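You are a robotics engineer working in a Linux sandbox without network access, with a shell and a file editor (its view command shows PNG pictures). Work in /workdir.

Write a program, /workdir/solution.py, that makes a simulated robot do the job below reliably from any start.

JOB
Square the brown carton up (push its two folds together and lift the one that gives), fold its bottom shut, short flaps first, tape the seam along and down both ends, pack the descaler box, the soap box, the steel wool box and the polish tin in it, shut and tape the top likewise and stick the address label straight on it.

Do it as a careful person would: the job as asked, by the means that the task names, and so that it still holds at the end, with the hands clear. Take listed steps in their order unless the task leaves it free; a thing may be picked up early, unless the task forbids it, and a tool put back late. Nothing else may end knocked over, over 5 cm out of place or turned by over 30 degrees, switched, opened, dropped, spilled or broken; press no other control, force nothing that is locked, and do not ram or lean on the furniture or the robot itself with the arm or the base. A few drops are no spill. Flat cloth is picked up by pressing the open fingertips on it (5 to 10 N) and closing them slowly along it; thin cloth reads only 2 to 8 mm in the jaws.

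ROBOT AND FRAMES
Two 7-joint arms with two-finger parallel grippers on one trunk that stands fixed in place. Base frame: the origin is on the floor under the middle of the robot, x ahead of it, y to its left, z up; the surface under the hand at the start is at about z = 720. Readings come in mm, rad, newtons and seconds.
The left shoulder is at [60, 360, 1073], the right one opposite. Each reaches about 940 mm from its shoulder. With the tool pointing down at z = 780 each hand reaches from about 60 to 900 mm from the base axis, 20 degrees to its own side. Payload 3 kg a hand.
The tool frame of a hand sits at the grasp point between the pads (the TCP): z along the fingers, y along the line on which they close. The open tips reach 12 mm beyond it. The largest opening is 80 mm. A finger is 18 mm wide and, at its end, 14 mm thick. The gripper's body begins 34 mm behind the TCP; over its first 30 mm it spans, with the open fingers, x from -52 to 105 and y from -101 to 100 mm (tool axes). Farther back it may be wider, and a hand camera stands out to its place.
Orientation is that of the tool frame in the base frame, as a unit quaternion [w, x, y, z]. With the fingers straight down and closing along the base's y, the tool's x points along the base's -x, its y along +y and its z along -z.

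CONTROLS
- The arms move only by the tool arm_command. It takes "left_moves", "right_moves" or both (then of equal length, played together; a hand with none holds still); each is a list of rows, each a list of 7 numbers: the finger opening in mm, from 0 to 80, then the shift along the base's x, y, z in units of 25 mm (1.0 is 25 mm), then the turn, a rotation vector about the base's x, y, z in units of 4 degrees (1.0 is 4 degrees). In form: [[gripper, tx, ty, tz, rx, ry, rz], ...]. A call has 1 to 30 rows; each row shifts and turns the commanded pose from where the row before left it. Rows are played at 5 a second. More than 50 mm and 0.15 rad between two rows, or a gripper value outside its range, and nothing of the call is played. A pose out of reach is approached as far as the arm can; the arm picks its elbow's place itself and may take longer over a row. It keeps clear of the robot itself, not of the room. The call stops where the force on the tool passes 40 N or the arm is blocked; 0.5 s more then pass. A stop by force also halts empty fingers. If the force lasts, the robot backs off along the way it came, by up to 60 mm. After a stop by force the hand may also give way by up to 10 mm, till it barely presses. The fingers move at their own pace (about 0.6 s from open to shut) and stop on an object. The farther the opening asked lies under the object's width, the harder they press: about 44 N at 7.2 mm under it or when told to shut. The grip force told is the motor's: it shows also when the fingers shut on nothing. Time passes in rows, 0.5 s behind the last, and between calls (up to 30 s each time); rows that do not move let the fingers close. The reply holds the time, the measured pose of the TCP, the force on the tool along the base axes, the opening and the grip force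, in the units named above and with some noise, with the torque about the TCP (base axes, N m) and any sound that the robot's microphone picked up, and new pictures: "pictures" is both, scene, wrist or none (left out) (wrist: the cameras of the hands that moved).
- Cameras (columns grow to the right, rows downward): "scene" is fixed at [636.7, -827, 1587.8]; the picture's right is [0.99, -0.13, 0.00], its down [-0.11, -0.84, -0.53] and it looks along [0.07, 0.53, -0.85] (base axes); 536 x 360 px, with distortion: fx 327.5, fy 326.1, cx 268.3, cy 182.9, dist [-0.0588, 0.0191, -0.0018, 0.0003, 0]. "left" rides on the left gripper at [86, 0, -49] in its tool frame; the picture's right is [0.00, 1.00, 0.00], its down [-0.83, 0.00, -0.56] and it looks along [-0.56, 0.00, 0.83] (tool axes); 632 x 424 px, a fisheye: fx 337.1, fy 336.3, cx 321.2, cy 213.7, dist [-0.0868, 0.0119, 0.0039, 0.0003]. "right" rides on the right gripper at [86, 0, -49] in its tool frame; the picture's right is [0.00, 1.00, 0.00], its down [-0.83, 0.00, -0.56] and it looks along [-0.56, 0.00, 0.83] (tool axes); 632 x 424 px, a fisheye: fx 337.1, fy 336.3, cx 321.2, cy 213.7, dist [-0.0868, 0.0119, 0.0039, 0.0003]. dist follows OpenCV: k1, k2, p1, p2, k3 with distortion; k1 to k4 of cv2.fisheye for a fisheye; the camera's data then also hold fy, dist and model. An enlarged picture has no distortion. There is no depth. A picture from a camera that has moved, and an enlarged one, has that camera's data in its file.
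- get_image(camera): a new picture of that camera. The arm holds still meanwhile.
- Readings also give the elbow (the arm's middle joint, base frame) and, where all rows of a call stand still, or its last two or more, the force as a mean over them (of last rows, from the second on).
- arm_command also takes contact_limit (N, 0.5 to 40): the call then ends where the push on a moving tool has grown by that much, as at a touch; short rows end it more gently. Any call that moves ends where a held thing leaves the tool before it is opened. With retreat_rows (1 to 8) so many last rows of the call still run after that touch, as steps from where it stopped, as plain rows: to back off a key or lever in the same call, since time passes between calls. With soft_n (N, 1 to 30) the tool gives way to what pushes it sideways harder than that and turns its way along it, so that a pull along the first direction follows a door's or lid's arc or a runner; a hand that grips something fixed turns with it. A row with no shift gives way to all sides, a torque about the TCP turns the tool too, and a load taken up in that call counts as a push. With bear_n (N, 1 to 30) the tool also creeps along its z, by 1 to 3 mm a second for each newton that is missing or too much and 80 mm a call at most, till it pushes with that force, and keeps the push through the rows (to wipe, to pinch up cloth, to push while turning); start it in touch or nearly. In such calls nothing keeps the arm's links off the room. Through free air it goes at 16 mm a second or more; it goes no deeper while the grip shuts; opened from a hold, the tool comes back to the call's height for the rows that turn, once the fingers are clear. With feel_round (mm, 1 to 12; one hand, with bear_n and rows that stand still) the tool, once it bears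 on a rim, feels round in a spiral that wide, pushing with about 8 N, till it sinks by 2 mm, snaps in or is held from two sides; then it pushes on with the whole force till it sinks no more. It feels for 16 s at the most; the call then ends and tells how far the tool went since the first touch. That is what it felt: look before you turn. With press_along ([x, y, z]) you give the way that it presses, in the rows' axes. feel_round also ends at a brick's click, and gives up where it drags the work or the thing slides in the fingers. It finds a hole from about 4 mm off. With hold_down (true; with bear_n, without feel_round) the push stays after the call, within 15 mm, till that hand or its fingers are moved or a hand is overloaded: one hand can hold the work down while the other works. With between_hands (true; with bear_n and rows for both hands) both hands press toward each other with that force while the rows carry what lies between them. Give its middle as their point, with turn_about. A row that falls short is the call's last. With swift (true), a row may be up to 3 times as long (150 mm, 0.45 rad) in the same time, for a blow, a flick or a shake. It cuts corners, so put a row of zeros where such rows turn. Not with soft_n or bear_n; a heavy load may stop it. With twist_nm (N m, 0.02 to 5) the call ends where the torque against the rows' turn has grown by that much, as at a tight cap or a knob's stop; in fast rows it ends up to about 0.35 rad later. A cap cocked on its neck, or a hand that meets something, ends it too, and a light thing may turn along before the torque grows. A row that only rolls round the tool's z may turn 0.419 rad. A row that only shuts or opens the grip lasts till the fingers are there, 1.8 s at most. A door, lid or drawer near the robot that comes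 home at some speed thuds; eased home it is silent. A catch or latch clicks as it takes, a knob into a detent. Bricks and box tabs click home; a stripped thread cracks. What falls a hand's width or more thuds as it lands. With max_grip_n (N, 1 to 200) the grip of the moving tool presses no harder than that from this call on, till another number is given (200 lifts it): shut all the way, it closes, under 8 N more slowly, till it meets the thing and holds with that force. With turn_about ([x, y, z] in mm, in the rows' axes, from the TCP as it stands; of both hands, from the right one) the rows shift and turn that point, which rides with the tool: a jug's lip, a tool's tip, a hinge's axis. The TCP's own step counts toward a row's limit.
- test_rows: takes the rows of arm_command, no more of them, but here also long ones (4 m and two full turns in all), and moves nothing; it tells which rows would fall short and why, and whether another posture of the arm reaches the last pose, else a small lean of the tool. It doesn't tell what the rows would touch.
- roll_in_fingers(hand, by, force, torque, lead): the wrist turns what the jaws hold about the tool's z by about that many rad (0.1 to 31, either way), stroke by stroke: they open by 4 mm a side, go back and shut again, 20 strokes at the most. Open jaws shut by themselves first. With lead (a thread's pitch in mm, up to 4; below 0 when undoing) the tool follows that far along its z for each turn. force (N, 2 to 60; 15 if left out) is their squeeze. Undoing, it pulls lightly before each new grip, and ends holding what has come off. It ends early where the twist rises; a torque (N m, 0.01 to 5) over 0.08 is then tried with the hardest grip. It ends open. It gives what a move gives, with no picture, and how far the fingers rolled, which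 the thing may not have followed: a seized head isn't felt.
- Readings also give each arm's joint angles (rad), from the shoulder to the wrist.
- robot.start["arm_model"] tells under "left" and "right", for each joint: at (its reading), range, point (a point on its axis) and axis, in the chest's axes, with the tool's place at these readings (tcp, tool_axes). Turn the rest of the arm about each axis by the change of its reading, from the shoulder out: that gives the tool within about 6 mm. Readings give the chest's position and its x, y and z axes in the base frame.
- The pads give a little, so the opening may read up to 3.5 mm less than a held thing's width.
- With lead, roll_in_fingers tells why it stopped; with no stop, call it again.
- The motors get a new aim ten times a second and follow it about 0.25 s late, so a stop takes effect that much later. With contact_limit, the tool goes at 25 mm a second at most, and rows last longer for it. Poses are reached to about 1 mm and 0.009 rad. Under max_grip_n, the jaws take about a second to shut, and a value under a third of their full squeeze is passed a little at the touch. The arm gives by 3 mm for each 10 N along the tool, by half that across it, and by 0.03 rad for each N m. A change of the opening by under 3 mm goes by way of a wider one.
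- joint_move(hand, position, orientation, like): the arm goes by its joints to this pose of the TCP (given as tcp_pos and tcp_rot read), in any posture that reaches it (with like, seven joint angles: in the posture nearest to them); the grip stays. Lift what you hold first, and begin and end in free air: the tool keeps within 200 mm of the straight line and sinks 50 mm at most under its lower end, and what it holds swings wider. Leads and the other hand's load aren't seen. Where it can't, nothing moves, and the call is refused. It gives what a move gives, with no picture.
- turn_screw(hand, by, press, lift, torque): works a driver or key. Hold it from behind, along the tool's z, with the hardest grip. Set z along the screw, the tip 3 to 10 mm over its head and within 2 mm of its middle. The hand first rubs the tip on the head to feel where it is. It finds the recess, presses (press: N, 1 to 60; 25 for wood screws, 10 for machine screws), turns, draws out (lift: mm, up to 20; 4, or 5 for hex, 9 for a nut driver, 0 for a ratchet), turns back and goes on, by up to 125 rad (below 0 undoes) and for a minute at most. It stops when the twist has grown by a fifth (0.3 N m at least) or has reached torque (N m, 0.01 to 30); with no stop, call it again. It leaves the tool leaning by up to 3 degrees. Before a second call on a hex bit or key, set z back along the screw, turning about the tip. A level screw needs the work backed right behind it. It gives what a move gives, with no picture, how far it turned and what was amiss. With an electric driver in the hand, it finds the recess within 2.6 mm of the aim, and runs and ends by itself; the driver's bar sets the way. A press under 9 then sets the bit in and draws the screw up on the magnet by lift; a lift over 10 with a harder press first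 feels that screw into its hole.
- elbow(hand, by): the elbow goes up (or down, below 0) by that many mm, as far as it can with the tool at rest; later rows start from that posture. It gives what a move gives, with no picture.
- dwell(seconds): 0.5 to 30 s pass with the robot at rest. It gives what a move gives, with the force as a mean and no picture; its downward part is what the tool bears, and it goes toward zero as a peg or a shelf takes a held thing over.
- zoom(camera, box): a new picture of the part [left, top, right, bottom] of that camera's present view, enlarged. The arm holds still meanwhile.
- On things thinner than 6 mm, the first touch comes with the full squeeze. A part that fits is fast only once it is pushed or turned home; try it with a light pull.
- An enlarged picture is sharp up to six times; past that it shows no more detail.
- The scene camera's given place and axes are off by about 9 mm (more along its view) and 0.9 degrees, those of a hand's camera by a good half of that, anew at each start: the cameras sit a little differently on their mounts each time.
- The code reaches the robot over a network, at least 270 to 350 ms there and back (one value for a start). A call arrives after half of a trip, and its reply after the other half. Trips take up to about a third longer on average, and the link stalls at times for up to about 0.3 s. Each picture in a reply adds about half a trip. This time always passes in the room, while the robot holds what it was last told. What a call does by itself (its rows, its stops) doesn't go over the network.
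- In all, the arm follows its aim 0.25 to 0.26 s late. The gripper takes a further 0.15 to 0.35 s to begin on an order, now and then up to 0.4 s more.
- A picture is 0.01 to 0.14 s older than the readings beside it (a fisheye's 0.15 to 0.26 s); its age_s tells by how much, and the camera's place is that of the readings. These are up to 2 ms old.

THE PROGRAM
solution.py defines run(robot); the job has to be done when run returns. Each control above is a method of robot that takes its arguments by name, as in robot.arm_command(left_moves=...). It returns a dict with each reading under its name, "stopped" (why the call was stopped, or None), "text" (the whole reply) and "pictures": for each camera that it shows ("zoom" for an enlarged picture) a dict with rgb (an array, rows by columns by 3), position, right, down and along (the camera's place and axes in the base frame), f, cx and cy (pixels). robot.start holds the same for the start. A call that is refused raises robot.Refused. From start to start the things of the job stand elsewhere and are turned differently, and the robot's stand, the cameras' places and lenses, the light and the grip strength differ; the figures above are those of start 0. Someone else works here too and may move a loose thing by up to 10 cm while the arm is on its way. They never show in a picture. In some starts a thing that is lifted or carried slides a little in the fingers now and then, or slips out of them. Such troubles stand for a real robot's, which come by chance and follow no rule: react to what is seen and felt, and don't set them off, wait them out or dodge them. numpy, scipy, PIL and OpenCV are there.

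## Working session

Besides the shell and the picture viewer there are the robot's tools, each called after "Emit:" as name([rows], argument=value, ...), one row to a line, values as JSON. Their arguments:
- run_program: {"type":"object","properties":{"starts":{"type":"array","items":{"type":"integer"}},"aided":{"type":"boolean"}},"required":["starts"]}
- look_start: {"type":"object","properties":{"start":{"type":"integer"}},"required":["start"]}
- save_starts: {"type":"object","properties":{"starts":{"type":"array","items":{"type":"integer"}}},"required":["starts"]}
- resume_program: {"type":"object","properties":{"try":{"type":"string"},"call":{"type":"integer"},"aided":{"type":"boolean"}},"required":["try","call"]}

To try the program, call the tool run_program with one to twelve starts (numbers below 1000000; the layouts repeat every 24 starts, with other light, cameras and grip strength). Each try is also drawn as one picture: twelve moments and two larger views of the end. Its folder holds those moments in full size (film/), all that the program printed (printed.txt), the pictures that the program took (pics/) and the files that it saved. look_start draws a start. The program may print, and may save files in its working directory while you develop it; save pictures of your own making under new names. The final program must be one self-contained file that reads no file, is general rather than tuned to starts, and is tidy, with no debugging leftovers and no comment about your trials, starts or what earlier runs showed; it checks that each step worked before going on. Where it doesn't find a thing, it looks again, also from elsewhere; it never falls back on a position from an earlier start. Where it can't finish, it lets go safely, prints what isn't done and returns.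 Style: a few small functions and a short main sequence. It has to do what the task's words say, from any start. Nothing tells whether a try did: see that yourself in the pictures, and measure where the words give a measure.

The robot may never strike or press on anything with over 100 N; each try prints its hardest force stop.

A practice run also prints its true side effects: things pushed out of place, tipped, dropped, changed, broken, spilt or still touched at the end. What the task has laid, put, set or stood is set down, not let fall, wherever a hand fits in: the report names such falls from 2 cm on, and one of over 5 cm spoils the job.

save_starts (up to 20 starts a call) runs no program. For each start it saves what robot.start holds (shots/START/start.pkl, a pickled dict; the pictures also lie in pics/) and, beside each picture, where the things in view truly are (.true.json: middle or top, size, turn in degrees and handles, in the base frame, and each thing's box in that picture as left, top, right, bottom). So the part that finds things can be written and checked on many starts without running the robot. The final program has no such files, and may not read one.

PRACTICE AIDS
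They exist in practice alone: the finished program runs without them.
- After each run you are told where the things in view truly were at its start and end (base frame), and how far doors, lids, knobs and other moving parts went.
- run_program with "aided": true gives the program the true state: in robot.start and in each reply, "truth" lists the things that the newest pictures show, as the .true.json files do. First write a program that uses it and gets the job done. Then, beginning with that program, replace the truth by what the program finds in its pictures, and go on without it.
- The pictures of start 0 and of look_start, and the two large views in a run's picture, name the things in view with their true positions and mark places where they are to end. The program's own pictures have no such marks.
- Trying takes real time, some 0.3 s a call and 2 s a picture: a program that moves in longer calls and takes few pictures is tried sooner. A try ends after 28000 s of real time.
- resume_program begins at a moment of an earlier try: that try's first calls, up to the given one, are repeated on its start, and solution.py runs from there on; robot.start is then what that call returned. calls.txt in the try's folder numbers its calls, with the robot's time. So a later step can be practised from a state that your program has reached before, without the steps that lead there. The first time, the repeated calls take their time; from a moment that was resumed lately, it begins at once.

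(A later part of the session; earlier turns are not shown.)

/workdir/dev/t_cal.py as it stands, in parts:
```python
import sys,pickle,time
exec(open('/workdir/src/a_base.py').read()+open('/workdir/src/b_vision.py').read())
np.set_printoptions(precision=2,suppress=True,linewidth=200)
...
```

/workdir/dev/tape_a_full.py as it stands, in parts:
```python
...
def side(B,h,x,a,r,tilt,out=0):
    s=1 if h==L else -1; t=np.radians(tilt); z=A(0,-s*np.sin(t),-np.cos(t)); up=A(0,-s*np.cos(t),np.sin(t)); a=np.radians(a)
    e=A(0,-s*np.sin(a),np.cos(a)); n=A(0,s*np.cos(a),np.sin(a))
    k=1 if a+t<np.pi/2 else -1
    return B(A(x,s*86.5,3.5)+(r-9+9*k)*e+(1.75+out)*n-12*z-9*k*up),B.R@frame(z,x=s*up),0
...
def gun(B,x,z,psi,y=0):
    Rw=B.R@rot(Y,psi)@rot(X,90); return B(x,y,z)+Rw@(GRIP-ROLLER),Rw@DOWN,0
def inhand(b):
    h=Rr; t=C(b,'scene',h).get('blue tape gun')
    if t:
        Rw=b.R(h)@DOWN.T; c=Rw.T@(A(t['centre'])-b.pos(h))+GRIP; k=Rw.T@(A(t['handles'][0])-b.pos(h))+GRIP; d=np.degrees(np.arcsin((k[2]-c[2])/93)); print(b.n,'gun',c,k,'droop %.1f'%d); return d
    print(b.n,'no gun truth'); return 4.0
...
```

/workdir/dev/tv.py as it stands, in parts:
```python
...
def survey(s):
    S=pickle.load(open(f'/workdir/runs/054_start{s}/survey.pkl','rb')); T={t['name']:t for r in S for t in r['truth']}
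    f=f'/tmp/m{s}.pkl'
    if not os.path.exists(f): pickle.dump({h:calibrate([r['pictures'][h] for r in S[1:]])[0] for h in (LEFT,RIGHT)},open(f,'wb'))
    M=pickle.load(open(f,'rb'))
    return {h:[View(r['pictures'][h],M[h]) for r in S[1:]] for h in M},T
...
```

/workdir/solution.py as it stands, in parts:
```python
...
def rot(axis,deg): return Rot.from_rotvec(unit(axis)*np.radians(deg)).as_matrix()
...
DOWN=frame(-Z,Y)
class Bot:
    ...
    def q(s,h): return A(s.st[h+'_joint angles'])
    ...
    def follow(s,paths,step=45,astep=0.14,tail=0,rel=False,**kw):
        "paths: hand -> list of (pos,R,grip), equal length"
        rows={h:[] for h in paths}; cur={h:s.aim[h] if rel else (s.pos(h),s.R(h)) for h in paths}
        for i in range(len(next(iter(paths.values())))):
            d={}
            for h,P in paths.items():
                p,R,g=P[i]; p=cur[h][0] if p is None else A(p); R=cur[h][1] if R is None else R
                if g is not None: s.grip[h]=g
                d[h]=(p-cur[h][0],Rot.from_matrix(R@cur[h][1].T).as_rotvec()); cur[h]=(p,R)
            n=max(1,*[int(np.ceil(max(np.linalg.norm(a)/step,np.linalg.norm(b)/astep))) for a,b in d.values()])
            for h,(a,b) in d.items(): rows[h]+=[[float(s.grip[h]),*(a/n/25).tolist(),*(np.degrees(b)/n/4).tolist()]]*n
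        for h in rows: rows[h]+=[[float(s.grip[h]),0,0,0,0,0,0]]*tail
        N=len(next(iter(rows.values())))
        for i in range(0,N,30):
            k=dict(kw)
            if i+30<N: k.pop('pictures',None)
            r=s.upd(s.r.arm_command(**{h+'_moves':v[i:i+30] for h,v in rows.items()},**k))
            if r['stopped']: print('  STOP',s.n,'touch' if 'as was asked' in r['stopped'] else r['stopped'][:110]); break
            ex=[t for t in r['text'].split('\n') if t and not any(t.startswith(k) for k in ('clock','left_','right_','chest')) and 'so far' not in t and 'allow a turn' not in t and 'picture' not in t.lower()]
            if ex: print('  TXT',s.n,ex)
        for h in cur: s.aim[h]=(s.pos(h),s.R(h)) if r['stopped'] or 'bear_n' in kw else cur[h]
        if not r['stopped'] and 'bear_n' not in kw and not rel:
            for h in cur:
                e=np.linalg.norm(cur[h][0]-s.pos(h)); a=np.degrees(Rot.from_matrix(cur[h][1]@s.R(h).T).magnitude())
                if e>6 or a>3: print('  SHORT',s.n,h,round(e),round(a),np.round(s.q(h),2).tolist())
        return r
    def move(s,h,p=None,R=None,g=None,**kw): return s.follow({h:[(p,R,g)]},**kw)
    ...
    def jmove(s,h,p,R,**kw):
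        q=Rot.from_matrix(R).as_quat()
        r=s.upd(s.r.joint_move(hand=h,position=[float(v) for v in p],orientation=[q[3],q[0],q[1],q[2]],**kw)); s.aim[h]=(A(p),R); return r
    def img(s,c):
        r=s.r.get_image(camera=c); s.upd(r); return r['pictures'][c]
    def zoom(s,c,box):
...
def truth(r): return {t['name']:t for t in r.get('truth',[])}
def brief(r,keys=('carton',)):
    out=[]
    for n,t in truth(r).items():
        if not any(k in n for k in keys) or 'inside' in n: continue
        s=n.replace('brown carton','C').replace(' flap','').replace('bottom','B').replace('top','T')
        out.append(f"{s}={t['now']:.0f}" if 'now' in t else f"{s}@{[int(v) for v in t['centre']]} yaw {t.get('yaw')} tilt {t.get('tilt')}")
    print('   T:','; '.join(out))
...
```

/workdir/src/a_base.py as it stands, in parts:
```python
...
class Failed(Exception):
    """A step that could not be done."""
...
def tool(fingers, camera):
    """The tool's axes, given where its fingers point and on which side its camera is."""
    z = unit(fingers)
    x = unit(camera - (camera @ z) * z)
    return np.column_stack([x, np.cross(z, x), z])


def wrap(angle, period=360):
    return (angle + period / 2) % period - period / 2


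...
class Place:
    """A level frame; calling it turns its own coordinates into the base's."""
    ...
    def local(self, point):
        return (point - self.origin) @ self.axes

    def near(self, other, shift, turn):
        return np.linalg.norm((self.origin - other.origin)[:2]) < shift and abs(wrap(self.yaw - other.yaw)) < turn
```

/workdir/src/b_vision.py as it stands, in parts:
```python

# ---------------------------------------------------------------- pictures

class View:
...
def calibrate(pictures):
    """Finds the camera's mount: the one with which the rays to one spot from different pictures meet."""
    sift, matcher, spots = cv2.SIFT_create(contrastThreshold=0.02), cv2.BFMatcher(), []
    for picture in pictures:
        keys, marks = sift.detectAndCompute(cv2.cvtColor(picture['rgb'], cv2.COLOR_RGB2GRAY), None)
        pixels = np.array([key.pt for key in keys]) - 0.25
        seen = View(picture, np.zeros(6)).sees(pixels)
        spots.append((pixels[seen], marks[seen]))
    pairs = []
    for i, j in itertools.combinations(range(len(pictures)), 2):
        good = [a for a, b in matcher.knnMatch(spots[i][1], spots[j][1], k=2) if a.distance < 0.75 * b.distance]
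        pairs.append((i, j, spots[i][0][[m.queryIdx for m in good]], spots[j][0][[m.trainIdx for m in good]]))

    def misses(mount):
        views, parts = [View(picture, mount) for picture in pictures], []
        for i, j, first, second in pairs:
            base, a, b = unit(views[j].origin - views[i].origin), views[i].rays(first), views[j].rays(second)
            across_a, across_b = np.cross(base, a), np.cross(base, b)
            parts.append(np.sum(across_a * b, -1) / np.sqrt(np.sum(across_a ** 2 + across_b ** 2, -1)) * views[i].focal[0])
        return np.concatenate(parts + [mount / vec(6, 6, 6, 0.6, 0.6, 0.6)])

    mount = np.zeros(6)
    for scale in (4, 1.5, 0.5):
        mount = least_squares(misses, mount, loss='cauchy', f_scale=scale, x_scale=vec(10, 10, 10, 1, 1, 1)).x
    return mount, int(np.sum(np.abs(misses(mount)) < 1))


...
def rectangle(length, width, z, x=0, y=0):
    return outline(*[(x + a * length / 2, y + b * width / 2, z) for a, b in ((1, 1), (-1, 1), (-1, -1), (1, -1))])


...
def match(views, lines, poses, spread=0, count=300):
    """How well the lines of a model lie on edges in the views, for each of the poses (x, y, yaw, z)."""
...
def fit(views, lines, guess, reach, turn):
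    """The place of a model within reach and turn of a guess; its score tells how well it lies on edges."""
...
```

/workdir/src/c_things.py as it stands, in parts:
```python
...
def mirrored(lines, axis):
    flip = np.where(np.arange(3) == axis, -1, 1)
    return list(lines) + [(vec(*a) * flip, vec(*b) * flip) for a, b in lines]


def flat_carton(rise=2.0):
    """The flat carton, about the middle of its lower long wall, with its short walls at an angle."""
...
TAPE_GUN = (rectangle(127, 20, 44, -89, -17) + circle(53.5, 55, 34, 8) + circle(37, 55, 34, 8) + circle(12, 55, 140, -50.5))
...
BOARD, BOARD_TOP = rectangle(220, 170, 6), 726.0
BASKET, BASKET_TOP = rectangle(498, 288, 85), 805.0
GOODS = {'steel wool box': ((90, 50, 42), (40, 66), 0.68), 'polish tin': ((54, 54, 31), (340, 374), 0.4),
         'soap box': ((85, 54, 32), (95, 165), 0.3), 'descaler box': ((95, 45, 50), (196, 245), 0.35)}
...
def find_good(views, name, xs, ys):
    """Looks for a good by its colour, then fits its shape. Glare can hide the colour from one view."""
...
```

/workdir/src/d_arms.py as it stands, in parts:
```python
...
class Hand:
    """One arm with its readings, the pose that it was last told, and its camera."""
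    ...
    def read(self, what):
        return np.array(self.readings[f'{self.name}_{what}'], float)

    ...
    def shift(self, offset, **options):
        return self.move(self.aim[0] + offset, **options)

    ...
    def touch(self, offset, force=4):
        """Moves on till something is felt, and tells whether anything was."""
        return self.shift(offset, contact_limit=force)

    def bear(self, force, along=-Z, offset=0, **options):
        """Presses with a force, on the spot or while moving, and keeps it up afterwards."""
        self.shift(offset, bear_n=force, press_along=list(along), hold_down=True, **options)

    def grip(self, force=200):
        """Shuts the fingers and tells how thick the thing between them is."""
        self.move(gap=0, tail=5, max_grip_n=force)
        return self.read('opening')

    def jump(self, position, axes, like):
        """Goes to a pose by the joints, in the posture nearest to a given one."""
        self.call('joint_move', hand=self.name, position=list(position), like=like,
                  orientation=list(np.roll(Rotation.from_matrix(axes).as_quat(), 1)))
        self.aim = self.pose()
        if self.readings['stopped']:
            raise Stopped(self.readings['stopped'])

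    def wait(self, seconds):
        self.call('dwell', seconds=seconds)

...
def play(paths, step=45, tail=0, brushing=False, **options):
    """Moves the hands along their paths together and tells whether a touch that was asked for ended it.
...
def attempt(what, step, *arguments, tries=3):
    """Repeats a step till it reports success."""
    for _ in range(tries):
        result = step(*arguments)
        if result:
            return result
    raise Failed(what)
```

```bash
cd /workdir && cat >> src/c_things.py <<'E'


FAR, NEAR, LEFT_FLAP, RIGHT_FLAP = (1, 0), (-1, 0), (0, 1), (0, -1)
BOTTOM_UP, UPRIGHT = TABLE + 183, TABLE + 98


def flap_lines(flap, angle):
    """A flap of the standing carton that is folded in by an angle. The short flaps' hinges are at z = 0."""
    out, along = vec(*flap, 0), vec(*flap[::-1], 0) * (80 if flap[0] else 117)
    hinge = out * 121.5 if flap[0] else out * 86.5 + Z * 3.5
    up, face = Z * cos(angle) - out * sin(angle), (out * cos(angle) + Z * sin(angle)) * 1.75
    edges = [hinge + up * 85 + face] + [hinge + up * 85 - face] * int(angle < 45) + [hinge + face] * int(angle >= 45)
    return [(p - along, p + along) for p in edges] + [(hinge + side, hinge + side + up * 85) for side in (along, -along)]


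def open_carton(angles):
    corners = mirrored(mirrored([((120, 85, 0), (120, 85, -90))], 0), 1)
    return corners + [line for flap, angle in angles.items() for line in flap_lines(flap, angle)]


def lying_carton(lean):
    """The squared carton on its long wall, about that wall's middle."""
    y, z = 172 * sin(lean), 172 * cos(lean) + 4
    return mirrored(mirrored([((51, 118, 0), (137, 118, 0))], 1) + [((137, -118, 2), (137, 118, 2))], 0) + mirrored(
        [((137, y - 118, z), (137, y + 118, z))] + [((0, y + side, z), (137, y + side, z)) for side in (-120, 120)], 0)


SHUT_CARTON = rectangle(240, 176, 5) + mirrored([((-123, -84, 1), (-123, 84, 1))], 0)
E
cat > src/e_square.py <<'E'


# ---------------------------------------------------------------- looking round

def overhead(x, y, z=1100, heading=0, tilt=15):
    """A pose from which the camera looks down past the fingers."""
    return vec(x, y, z), rot(Z, heading) @ rot(Y, tilt) @ DOWN


def seek(hand, what, lines, guess, reach, turn, least, poses):
    """Looks for a thing from one pose after another, and farther afield each time, till it shows clearly."""
    for pose in poses:
        view = hand.look(*pose)
        for more in (0, 1):
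            found = fit([view], lines, guess, reach + 100 * more, turn + 30 * more)
            if found.score >= least:
                return found
    raise Failed(f'{what} was not found')


def calibrate_cameras(left, right):
    """Takes pictures of the table from several sides to learn how the hands' cameras sit."""
    stops = [(overhead(640, 60), overhead(640, -350)), (overhead(600, 200, 1030, 0, 0), overhead(620, -600)),
             (overhead(700, 130, 1050, -90, 0), overhead(700, -420, 1050, 90, 0)),
             (overhead(660, 60, 1000, 0, 0), overhead(640, -420, 1000, 0, 0)),
             (overhead(680, 100, 1050, 90, 0), overhead(700, -330, 1050, -90, 0))]
    play({hand: [(np.maximum(hand.aim[0], (-np.inf, -np.inf, 1020)), None, 80)] for hand in (left, right)})
    pictures = []
    for at_left, at_right in stops:
        play({left: [(*at_left, 80)], right: [(*at_right, 80)]}, tail=2, pictures='wrist')
        pictures.append(left.readings['pictures'])
    for hand in (left, right):
        hand.mount = calibrate([taken[hand.name] for taken in pictures])


def find_gun(right, guess=Place(725, -690, 8), reach=110, turn=30):
    poses = [overhead(620 + dx, guess.origin[1] + 60 + dy, 1080) for dx, dy in ((0, 0), (-50, -60), (40, 60))]
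    return seek(right, 'the tape gun', TAPE_GUN, guess, reach, turn, 0.5, poses)


def find_goods(hand, names, ys):
    """Where the goods with these names stand, between two values of y."""
    views, found = [], {}
    for x, y in ((600, 0), (560, -80), (640, -40)):
        views.append(hand.look(*overhead(x, y, 1040)))
        for name in set(names) - set(found):
            good = find_good(views, name, (520, 850), ys)
            if good and good.score > 0.4:
                found[name] = good
        if len(found) == len(names):
            return found
    raise Failed(f'the {min(set(names) - set(found))} was not found')


class Room:
    """What stands round the carton."""

    def __init__(self, left, right):
        poses = [overhead(640, 60), overhead(600, 160)]
        basket = seek(left, 'the basket', BASKET, Place(800, 280, 0), 110, 6, 0.4, poses)
        self.basket_edge = min(basket(x, -144, 0)[1] for x in (-249, 249))
        self.goods = find_goods(left, GOODS, (-330, self.basket_edge - 5))
        middle = np.mean([good.origin for good in self.goods.values()], 0)
        self.board = seek(left, 'the board', BOARD, Place(*middle[:2], 0), 40, 90, 0.4, poses)
        self.board_edge = min(self.board(x, y, 0)[1] for x in (-110, 110) for y in (-85, 85))
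        park(left)
        self.gun = find_gun(right)


def park(left):
    left.move(vec(480, 260, 1080), DOWN)


# ---------------------------------------------------------------- squaring the carton up

def find_flat(right, guess, reach, turn, rise=2):
    poses = [overhead(620 + dx, guess.origin[1] - 85 + dy) for dx, dy in ((0, 0), (40, -70), (-40, 70))]
    return seek(right, 'the flat carton', flat_carton(rise), guess, reach, turn, 0.35, poses)


def draw_near(right, room):
    """Slides the flat carton to the table's edge, between the board and the tape gun."""
    least, most = room.gun(34, 8, 0)[1] + 369, room.board_edge - 145
    spare = min(10, (most - least) / 2)
    goal = Place(608, np.clip(-250, least + spare, most - spare), 0)
    carton = find_flat(right, Place(710, -290, 0), 120, 32)
    for _ in range(6):
        if carton.near(goal, 5, 2):
            return carton
        right.move(carton(0, -85, 70), carton.axes @ DOWN, 80)
        right.shift(-38 * Z)
        right.move(bear_n=8, tail=6)
        target = goal(0, -85, right.aim[0][2] - TABLE)
        right.move(target + 0.08 * (target - right.aim[0]), DOWN, step=12, bear_n=8)
        right.shift(60 * Z)
        carton = find_flat(right, goal, 40, 12)
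    raise Failed('the flat carton does not slide to the edge')


def push_folds(left, right, carton):
    """Pushes the two folds together and lifts the right one as it gives."""
    lean = np.interp(carton.origin[1], (-380, -320), (15, 0))
    inward = carton.axes[:, 1]
    for height in (140, 25):
        play({left: [(carton(0, 139, height), carton.axes @ rot(Y, -lean) @ CAMERA_LEFT, 0)],
              right: [(carton(0, -314, height), carton.axes @ CAMERA_LEFT, 0)]})
    for hand, clearance in ((left, 2), (right, 4.5)):
        hand.touch(-20 * Z)
        hand.shift(clearance * Z)
    left.shift(-20 * inward)
    right.touch(30 * inward, 10)
    for _ in range(5):
        force = -right.read('contact_force') @ inward
        if force > 33:
            break
        more = inward * min((35 - force) / 2.3, 7)
        play({left: [(left.aim[0] - more, None, 0)], right: [(right.aim[0] + more, None, 0)]}, step=2, tail=3)
    start = right.aim[0]

    def fold(angle, slack):
        return start + inward * (170 * (1 - cos(angle)) - slack) + Z * 170 * (sin(angle) - 0.035), None, 0
    right.follow([fold(a, 0) for a in np.arange(2.5, 8, 0.5)], tail=2)
    right.follow([fold(a, np.interp(a, (8, 12, 40), (0, 14, 20))) for a in np.r_[9:14, 14:49:2]], tail=3)
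    right.wait(8)
    right.follow([fold(a, np.interp(a, (20, 48), (36, 20))) for a in range(46, 15, -3)])
    play({hand: [(hand.aim[0] + inward * 9 * hand.side, None, 0), (vec(*hand.aim[0][:2], 950), None, 0)]
          for hand in (left, right)})
    park(left)


def open_up(left, right, room):
    """Gives the carton, with the angle at which its short walls stay, once it has begun to open."""
    carton = draw_near(right, room)
    push_folds(left, right, carton)
    view = right.look(*overhead(620, carton.origin[1] - 110))
    guess = Place(*carton(0, -25, 0)[:2], carton.yaw)
    found = {rise: fit([view], flat_carton(rise), guess, 30, 6) for rise in range(2, 33, 5)}
    rise = max(found, key=lambda angle: found[angle].score)
    return rise > 10 and found[rise].score > 0.35 and (found[rise], rise)


def roll_square(right, carton, rise):
    """Pinches a short flap and turns its wall well past upright, so that the carton stays square."""
    def pinch(angle, shift=(0, 0), depth=17, gap=0):
        outward = rot(X, -angle) @ -Y
        return carton(*(vec(depth - 137 + shift[0], shift[1] - 121, 2.5) + 50 * outward)), carton.axes @ tool(X, outward), gap

    position, axes, _ = pinch(rise, depth=-18)
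    right.move(vec(560, position[1] - 60, 1000), DOWN, 16)
    right.jump(position + 150 * Z, axes, [-1.85, 0.7, 1.05, 2.91, 2.36, 1.22, 0.77])
    right.move(position, axes, tail=2)
    right.move(*pinch(rise, gap=16), step=12)
    if not 1.5 < right.grip() < 5:
        raise Failed('the flap was not caught')
    right.follow([pinch(a, (0, np.interp(a, (20, 90), (0, -50)))) for a in np.linspace(rise, 133, 26)])
    right.wait(16)
    right.follow([pinch(a, (0, -50)) for a in np.linspace(133, 89, 10)])
    right.move(*pinch(89, (45, -80)), step=15)
    right.move(gap=25, tail=2)
    right.follow([(right.aim[0] + offset, None, 25) for offset in (vec(-45, 0, 0), vec(-60, 0, 60))])
    return Place(*carton(45, -80, 0)[:2], carton.yaw)


def stand_up(right, carton, goal):
    """Takes the lying carton by its upper long flap and stands it on its top flaps."""
    fingers = rot(Z, 30) @ carton.axes[:, 0]
    grasp, axes = carton(-123, 0, 175), tool(fingers, np.cross(Z, fingers))
    right.jump(grasp - 60 * fingers, axes, [-0.6, 0.3, 0.1, 2.7, 2.1, 1.5, -1.5])
    right.move(gap=40, tail=1)
    right.move(grasp, axes, step=15)
    if not 1.5 < right.grip() < 5:
        raise Failed('the flap was not caught')
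    start, end = grasp + vec(10, 0, 50), goal(8, 85, 1003 - BOTTOM_UP)
    right.follow([(start + (end - start) * t + Z * 60 * sin(180 * t), rot(Z, 90 * t) @ rot(Y, 90 * t) @ rot(Z, -carton.yaw * t) @ axes, 0)
                  for t in np.linspace(0, 1, 22)], tail=2)
    right.touch(-40 * Z)
    right.move(gap=30, tail=2)
    right.shift(120 * Z)
E
cat > src/f_flaps.py <<'E'


# ---------------------------------------------------------------- the flaps

def find_open(right, guess, angles, reach=25, turn=8):
    """The standing carton and the angles of its flaps, given roughly how they stand."""
    for dx, dy in ((0, 0), (-40, -40), (30, 30)):
        view = right.look(*overhead(*guess(dx, dy, 240), guess.yaw - 90, 20))
        for more in (0, 1):
            box, found = fit([view], open_carton(angles), guess, reach + 100 * more, turn + 25 * more), dict(angles)
            for flap in (FAR, NEAR):
                tried = np.arange(-15, 115, 1.5)
                pose = np.array([[*box.origin[:2], box.yaw, box.origin[2]]])
                found[flap] = tried[np.argmax([match([view], flap_lines(flap, a), pose, count=80)[0] for a in tried])]
            box = fit([view], open_carton(found), box, 5, 2)
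            if box.score > 0.3:
                return box, found
    raise Failed('the carton was not found')


def arc(radius, angle):
    return vec(radius * sin(angle), radius * cos(angle))


def fold_short(right, box, flap, start):
    """Draws a short flap in by its edge with the shut fingers; it springs back half of the way."""
    def tip(inward, height):
        return box(flap[0] * (121.5 - inward), -26.5, height + 12), box.axes @ CAMERA_LEFT, 0

    def edge(angle):
        inward, height = arc(85, angle) if angle <= 90 else arc(71, angle) + vec(14, 0)
        return tip(inward, height + np.interp(angle - start, (10, 35, 80), (-2.5, 0, 1.75)))
    right.move(*tip(*arc(85, start) + vec(0, 14)))
    right.touch(-18 * Z)
    right.follow([edge(a) for a in np.linspace(start, 108, 21)], tail=2, brushing=True)
    right.follow([edge(a) for a in np.linspace(100, 45, 7)] + [(edge(45)[0] + 25 * Z, None, 0)], brushing=True)


def crease_short(right, box, flap):
    """Squeezes a short flap against the inside of its wall, after which it stays level."""
    def inner(inward, height, gap=80):
        return box(flap[0] * (121.5 - inward + gap / 2), -26.5, height + 12), box.axes @ CAMERA_LEFT, gap

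    def face(angle):
        return inner(*(arc(76, angle) - vec(14, 0) if angle <= 90 else arc(62, angle)) + vec(0, 1.75))
    right.move(*inner(45, 85), tail=2)
    right.follow([face(a) for a in np.linspace(50, 133, 12)], tail=1, brushing=True)
    right.follow([inner(45, -40.5, gap) for gap in (72, 64, 56, 50)], tail=2, brushing=True)
    right.follow([inner(gap - 1.75, -40.5, gap) for gap in (46, 40, 34, 28, 22)], tail=1, brushing=True)
    right.wait(5)
    right.follow([inner(gap - 1.75, -40.5, gap) for gap in (27, 34, 40, 47)] + [inner(45, -40.5, gap) for gap in (58, 69, 80)],
                 tail=1, brushing=True)
    right.follow([face(a) for a in np.linspace(133, 80, 6)] + [inner(60, 100)], brushing=True)


def level_short(right, box, angles, flap, least=88):
    """Works on a short flap till it stays folded in by the least angle."""
    for _ in range(5):
        if angles[flap] >= least:
            return box, angles
        if angles[flap] < 35:
            fold_short(right, box, flap, angles[flap])
        else:
            crease_short(right, box, flap)
        box, angles = find_open(right, box, {**angles, flap: 57 if angles[flap] < 35 else 94})
    raise Failed('a short flap does not stay down')


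def on_long(box, hand, x, angle, off=0):
    """The pose in which a hand's shut fingers lie on the outside of the long flap on its side."""
    radius, tilt = (78, 50) if hand.side > 0 else (72, 45)
    inward = -hand.side * Y
    fingers, camera = inward * sin(tilt) - Z * cos(tilt), hand.side * (inward * cos(tilt) + Z * sin(tilt))
    up, out = inward * sin(angle) + Z * cos(angle), Z * sin(angle) - inward * cos(angle)
    corner = 9 if angle + tilt < 90 else -9
    point = vec(x, 0, 3.5) - 86.5 * inward + (radius - 9 + corner) * up + (1.75 + off) * out
    return box(*(point - 12 * fingers - corner * hand.side * camera)), box.axes @ tool(fingers, camera), 0


def left_beside(left, box, x):
    position, axes, _ = on_long(box, left, x, 0, 60)
    left.move(gap=0)
    left.jump(position + vec(0, 100, 120), axes, [0.48, 0.75, 0.32, 1.46, 1.08, 0.57, 1.4])


def right_beside(right, box, x):
    position, axes, _ = on_long(box, right, x, 0, 60)
    right.move(box(x, -170, 200), box.axes @ DOWN, 0)
    right.follow([(position + 70 * Z, axes, 0), (position, axes, 0)])


def fold_long(box, places):
    """Folds long flaps down; places tells for each hand where along the seam it does so."""
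    play({hand: [on_long(box, hand, x, 0, off) for off in (60, 25)] for hand, x in places.items()})
    play({hand: [on_long(box, hand, x, a) for a in range(-10, 91, 5)] for hand, x in places.items()}, tail=2, brushing=True)


def press_at(left, box, x, y):
    """Moves the left hand's fingers to another spot on the shut flaps."""
    position = box(x, y, 21)
    left.shift(22 * Z, tail=1)
    left.move(vec(*position[:2], left.aim[0][2]), step=20)
    left.touch(-25 * Z)
    left.bear(16, tail=6)


def take_over(left, right, box):
    """Leaves both long flaps to the left hand, which presses on the seam."""
    right.bear(14, tail=6)
    press_at(left, box, -30, 3)
    right.follow([(right.aim[0] + offset, None, 0) for offset in (vec(0, -10, 30), vec(0, -130, 110))])


def shut_bottom(left, right, box):
    box, angles = find_open(right, box, dict.fromkeys((FAR, NEAR, LEFT_FLAP, RIGHT_FLAP), 0))
    for flap in (FAR, NEAR):
        box, angles = level_short(right, box, angles, flap)
    right_beside(right, box, 15)
    left_beside(left, box, -15)
    fold_long(box, {left: -15, right: 15})
    take_over(left, right, box)
    return box


def shut_top(left, right, box):
    """The goods keep the far flap from being creased, so the right hand holds it till a long flap lies on it."""
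    box, angles = find_open(right, box, {FAR: 0, NEAR: 8, LEFT_FLAP: 0, RIGHT_FLAP: 0})
    box, angles = level_short(right, box, angles, NEAR)
    box, angles = level_short(right, box, angles, FAR, 35)
    left_beside(left, box, -45)
    axes = box.axes @ rot(X, 20) @ CAMERA_LEFT
    path = [box(135.5 - 58 * sin(a), -13, 58 * cos(a) + 4.75) - 12 * axes[:, 2] for a in range(45, 96, 7)]
    right.follow([(position, axes, 0) for position in [path[0] + 60 * Z] + path], tail=2, brushing=True)
    fold_long(box, {left: -45})
    left.bear(12, tail=6)
    right.follow([(right.aim[0] + offset, None, 0) for offset in (vec(0, -12, 40), vec(30, -42, 140))])
    right_beside(right, box, 40)
    fold_long(box, {right: 40})
    take_over(left, right, box)
    return box
E
cat > src/g_tape.py <<'E'


# ---------------------------------------------------------------- the tape

GUN_GRIP, ROLLER = vec(-52, -17, 31), vec(141.5, -50.5, 29)


def take_gun(right, room):
    room.gun = find_gun(right, room.gun, 20, 10)
    right.move(room.gun(*GUN_GRIP) + 50 * Z, room.gun.axes @ DOWN, 56)
    if not right.touch(-50 * Z, 6) and 19 < right.grip() < 25:
        right.shift(200 * Z)
        return True
    right.move(gap=60, tail=2)
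    right.shift(100 * Z)
    return False


def return_gun(right, room):
    right.move(room.gun(*GUN_GRIP) + 150 * Z, room.gun.axes @ DOWN)
    right.shift(-120 * Z, tail=1)
    right.touch(-40 * Z)
    right.move(gap=56, tail=3)
    right.shift(200 * Z)


def with_roller(box, x, z, slope):
    """The hand's pose with the gun's roller at a point in the plane of the seam and its handle at a slope."""
    axes = box.axes @ rot(Y, slope) @ rot(X, 90)
    return box(x, 0, z) + axes @ (GUN_GRIP - ROLLER), axes @ DOWN, 0


def roller(right, box):
    position, axes = right.pose()
    return box.local(position - axes @ DOWN.T @ (GUN_GRIP - ROLLER))


def tape_far_end(right, box):
    """Sets the tape on the far wall and rolls it up and over the edge."""
    along = box.axes[:, 0]
    position, axes, _ = with_roller(box, 170, 50, 50)
    right.move(position + vec(-60, -180, 0), axes)
    right.follow([with_roller(box, *at) for at in ((170, 50, 50), (165, 0, 65), (150, -55, 85))], tail=2)
    right.touch(-25 * along)
    right.bear(5, -along, tail=3)
    right.bear(5, -along, Z * (-2 - roller(right, box)[2]), step=6)
    radius = roller(right, box)[0] - 121.25
    right.follow([with_roller(box, 121 + radius * cos(a), 3 + 14 * sin(a), 85 - a / 6) for a in range(15, 91, 15)]
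                 + [with_roller(box, 108, 17, 68)], tail=2)
    right.bear(8, tail=4)


def tape_near_end(right, box):
    """Rolls the tape over the near edge and down the wall, and cuts it."""
    along = box.axes[:, 0]
    x, _, z = roller(right, box)
    right.follow([with_roller(box, x, z, slope) for slope in range(64, 39, -4)], tail=1)
    right.bear(6, tail=6)
    z = roller(right, box)[2]
    right.follow([with_roller(box, -121 - 13 * sin(a), z - 14 + 13 * cos(a), 40 - a / 6) for a in range(0, 91, 15)]
                 + [with_roller(box, -134, z - 22, 25)], tail=2)
    right.bear(5, along, tail=6)
    right.bear(5, along, Z * (-58 - roller(right, box)[2]), step=6)
    x = roller(right, box)[0]
    right.follow([with_roller(box, x, -58, slope) for slope in range(28, 53, 3)], tail=2)
    position, axes, _ = with_roller(box, -100, 80, 50)
    right.follow([with_roller(box, x - 30, -50, 55), with_roller(box, -170, 60, 50), (position - 150 * Y, axes, 0)], tail=1)
    right.aim = right.pose()


def tape_seam(left, right, room, box):
    """Tapes the seam that the left hand holds; that hand then holds the carton at its left edge."""
    attempt('the tape gun was not caught', take_gun, right, room)
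    tape_far_end(right, box)
    press_at(left, box, -30, 72)
    right.bear(8, offset=box.axes[:, 0] * (-109 - roller(right, box)[0]), step=8)
    tape_near_end(right, box)
    return_gun(right, room)


def let_go(left):
    left.follow([(left.aim[0] + offset, None, 0) for offset in (vec(0, 0, 30), vec(0, 200, 180))])
    left.jump(vec(520, 200, 1080), DOWN, [0.44, 0.44, 0.07, 1.6, 0, 1.1, 0.5])


def turn_over(left, right, box, goal):
    """Pinches a top flap from the near end and rolls the carton over onto its taped bottom."""
    axes, grasp = box.axes @ tool(X, Z), box(-107, -86.5, 744 - BOTTOM_UP)
    along = box.axes[:, 0]
    right.move(vec(620, -680, 1000), DOWN, 16)
    right.jump(vec(560, -680, 950), axes, [-1.8, 1.0, 0.9, 2.7, 2.3, 1.16, -0.63])
    right.follow([(p, axes, 16) for p in (vec(460, -600, 850), grasp + vec(-60, -20, 26), grasp - 40 * along)], tail=2)
    right.move(grasp, step=6, tail=1)
    if not 1.5 < right.grip() < 5:
        raise Failed('the flap was not caught')
    let_go(left)
    start, end = grasp + 30 * Z, goal(-113, 86.5, 907 - UPRIGHT)
    right.follow([(start + (end - start) * t + Z * 40 * sin(180 * t), rot(Z, -box.yaw * t) @ rot(along, 180 * t) @ axes, 0)
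                  for t in np.linspace(0, 1, 29)], tail=2)
    right.touch(-40 * Z)
    right.move(gap=16, tail=3)
    right.shift(-50 * X, step=8)
    start = right.aim[0]
    right.follow([(start + vec(0, -175, 15) * t, rot(X, 180 - 180 * t) @ tool(X, Z), 16) for t in np.linspace(0, 1, 7)]
                 + [(vec(465, -620, 900), None, 16), (vec(560, -680, 950), None, 16)])
    right.jump(vec(600, -680, 1050), DOWN, [-0.6, 0.2, 0, 1.7, 0, 1.1, -0.5])
E
cat > src/y_main.py <<'E'


def job(left, right):
    calibrate_cameras(left, right)
    room = Room(left, right)
    carton, rise = attempt('the carton does not open', open_up, left, right, room)
    carton = roll_square(right, carton, rise)
    box = Place(632, min(-310, room.board_edge - 110), 0, BOTTOM_UP)
    stand_up(right, carton, box)
    box = shut_bottom(left, right, box)
    tape_seam(left, right, room, box)
    goal = Place(635, min(-315, min(good.origin[1] for good in room.goods.values()) - 200), 0, UPRIGHT)
    turn_over(left, right, box, goal)
    find_open(right, goal, {FAR: 0, NEAR: 8, LEFT_FLAP: 0, RIGHT_FLAP: 0})


def run(robot):
    left, right = Hand(robot, LEFT), Hand(robot, RIGHT)
    try:
        job(left, right)
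    except (Failed, robot.Refused) as trouble:
        print('Not done:', trouble)
E
python3 - <<'E'
import re
s=open('/workdir/src/b_vision.py').read()
s=s.replace("    return mount, int(np.sum(np.abs(misses(mount)) < 1))\n","    return mount\n")
open('/workdir/src/b_vision.py','w').write(s)
E
sed -i 's/for r in S\[1:\]\])\[0\] for h/for r in S[1:]]) for h/' dev/tv.py
cat > dev/z_dev.py <<'E'


# ======== development only
import pickle, sys, time, traceback
np.set_printoptions(precision=1, suppress=True, linewidth=220)
LOG = open('log.txt', 'w', buffering=1)
def log(*a): print(*a, file=LOG)
class Spy:
    def __init__(s, robot):
        s.r, s.start, s.Refused, s.n, s.truth, s.fresh, s.looks = robot, robot.start, robot.Refused, 0, {}, {}, []
        s.aided = 'truth' in robot.start
    def __getattr__(s, name):
        def call(**k):
            st = [f for f in traceback.extract_stack() if f.filename.endswith('solution.py')]
            where = [f for f in st if f.name not in ('call', 'play', 'follow', 'move', 'shift', 'run', 'job', 'touch', 'bear', 'grip', 'jump', 'wait', 'look', 'rise', '<lambda>', 'attempt', 'spied', 'seek', 'scene')]
            tag = '/'.join(f.name for f in where[-2:]) + (':%d' % where[-1].lineno if where else '')
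            try: r = getattr(s.r, name)(**k)
            except Exception as e: log('REFUSED', tag, name, e); raise
            s.n += 1
            if r.get('pictures') and 'truth' in r: s.fresh = {t['name']: t for t in r['truth']}; s.truth.update(s.fresh)
            hs = [h for h in (LEFT, RIGHT) if h + '_moves' in k or k.get('hand') == h]
            ex = [t for t in r['text'].split('\n') if t and not t.startswith(('clock', 'left_', 'right_', 'chest', 'stopped')) and 'so far' not in t and 'allow a turn' not in t and 'picture' not in t.lower()]
            o = ' '.join(f"{h[0]}{np.round(r[h+'_tcp_pos']).astype(int).tolist()} F{np.round(r[h+'_contact_force']).astype(int).tolist()} M{np.round(r[h+'_moment'],1).tolist()} g{r[h+'_opening']}" + (f" q{np.round(r[h+'_joint angles'],1).tolist()}" if name == 'joint_move' or ex else '') for h in hs).replace(', ', ',')
            stop = r['stopped'] and ('touch' if 'as was asked' in r['stopped'] else 'STOP ' + r['stopped'][11:100])
            if name != 'get_image' or ex: log(s.n, '%.0fs' % r['clock'], tag, 'J' if name == 'joint_move' else 'B' if 'bear_n' in k else '', o, stop or '', 'TXT %s' % [e[:170] for e in ex] if ex else '')
            s.last = r
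            return r
        return call
    def scene(s):
        if not s.aided: return {}
        T = dict(s.fresh); s.get_image(camera='scene'); T.update(s.fresh); return T
def brief(T):
    c = T.get('brown carton')
    o = {n[13:].replace(' flap', '').replace('bottom', 'B').replace('top', 'T').replace(' ', ''): round(t['now']) for n, t in T.items() if 'now' in t and 'carton' in n and abs(t['now']) > 2 and ('wall' not in n or 'back' in n)}
    return f"{c and (c['centre'], c['yaw'], c['tilt'])} {o}"
def true_box(T, z):
    c = T['brown carton']; skew = T.get('brown carton back wall', {'now': 92})['now'] - 90
    up = z < 850
    p = vec(*c['centre']) + rot(Z, c['yaw']) @ vec(1.5 * skew, -86.5 if up else 86.5, 0)
    return Place(p[0], p[1], c['yaw'], z, 1)
def show(p): return f'({p.origin[0]:.1f},{p.origin[1]:.1f}/{p.yaw:.1f} s{p.score:.2f})'
def diff(p, q, per=360): return f'ERR({p.origin[0]-q.origin[0]:.1f},{p.origin[1]-q.origin[1]:.1f}/{wrap(p.yaw-q.yaw,per):.1f})'
_look = Hand.look
def look(self, *a):
    v = _look(self, *a); S.view = (S.n, self.name, self.mount); return v
Hand.look = look
def spy(name, after):
    f = globals()[name]
    def spied(*a, **k):
        t0 = time.process_time()
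        try: r = f(*a, **k)
        except Failed as e:
            if name not in OVERRIDE: raise
            log('   MISS', name, e); r = None
        view = getattr(S, 'view', None); T = S.scene(); S.looks.append((name, view, T, [x for x in a if isinstance(x, (dict, str))], [(*x.origin, x.yaw) for x in a if isinstance(x, Place)])); pickle.dump(S.looks, open('looks.pkl', 'wb'))
        try: r2 = after(r, T, *a)
        except KeyError as e: log('   no truth', name, e); r2 = None
        return r2 if name in OVERRIDE and r2 is not None else r
    globals()[name] = spied
def _flat(r, T, *a):
    log('   flat', show(r)); c = T['brown carton']; log('      ', diff(r, Place(*c['centre'][:2], c['yaw'] + 90)))
def _gun(r, T, *a):
    log('   gun', show(r)); c = T['tape gun']; log('      ', diff(r, Place(*c['centre'][:2], c['yaw'])), c['tilt'])
def _opened(r, T, *a): log('   opened', r and (show(r[0]), r[1]), brief(T))
def _state(r, T, *a): log('   state', show(r) if isinstance(r, Place) else '', brief(T), [(n, T[n]['centre'], T[n].get('yaw'), T[n].get('tilt')) for n in ('tape gun',) if n in T])
def _open(r, T, right, guess, angles, *a):
    log('   box', r and (show(r[0]), [float(v) for v in r[1].values()]), brief(T))
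    t = true_box(T, guess.origin[2]); up = guess.origin[2] < 850; k = 'top' if up else 'bottom'
    A = {fl: T.get(f'brown carton {n} {k} flap', {'now': angles[fl]})['now'] for fl, n in ((FAR, 'right'), (NEAR, 'left'))}
    if r: log('      ', diff(r[0], t), [round(r[1][f] - A[f]) for f in A])
    return t, {**angles, **A}
OVERRIDE = {'find_open'}
for n, f in (('find_flat', _flat), ('find_gun', _gun), ('open_up', _opened), ('roll_square', _state), ('stand_up', _state), ('find_open', _open), ('take_over', _state), ('tape_far_end', _state), ('tape_near_end', _state), ('return_gun', _state), ('turn_over', _state)): spy(n, f)
_run = run
def run(robot):
    global S
    S = Spy(robot)
    if not S.aided: OVERRIDE.clear()
    try: _run(S)
    except Exception: log(traceback.format_exc()); print(traceback.format_exc()[-300:])
    log('END', S.n, brief(S.scene()))
E
cat > dev/mk.sh <<'E'
#!/bin/sh
# mk.sh [final]
cd /workdir
if [ "$1" = final ]; then cat src/[a-y]_*.py > solution.py; else cat src/[a-y]_*.py dev/z_dev.py $1 > solution.py; fi
python3 -m pyflakes solution.py 2>/dev/null; python3 -c "import runpy,os; os.chdir('/tmp'); runpy.run_path('/workdir/solution.py')"; wc -l solution.py
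E
chmod +x dev/mk.sh; dev/mk.sh
```

```text
967 solution.py
```

```bash
cd /workdir && sed -i 's/press_at(left, box, -30, 72)/press_at(left, box, -30, 76)/' src/g_tape.py && dev/mk.sh
```

```text
967 solution.py
```

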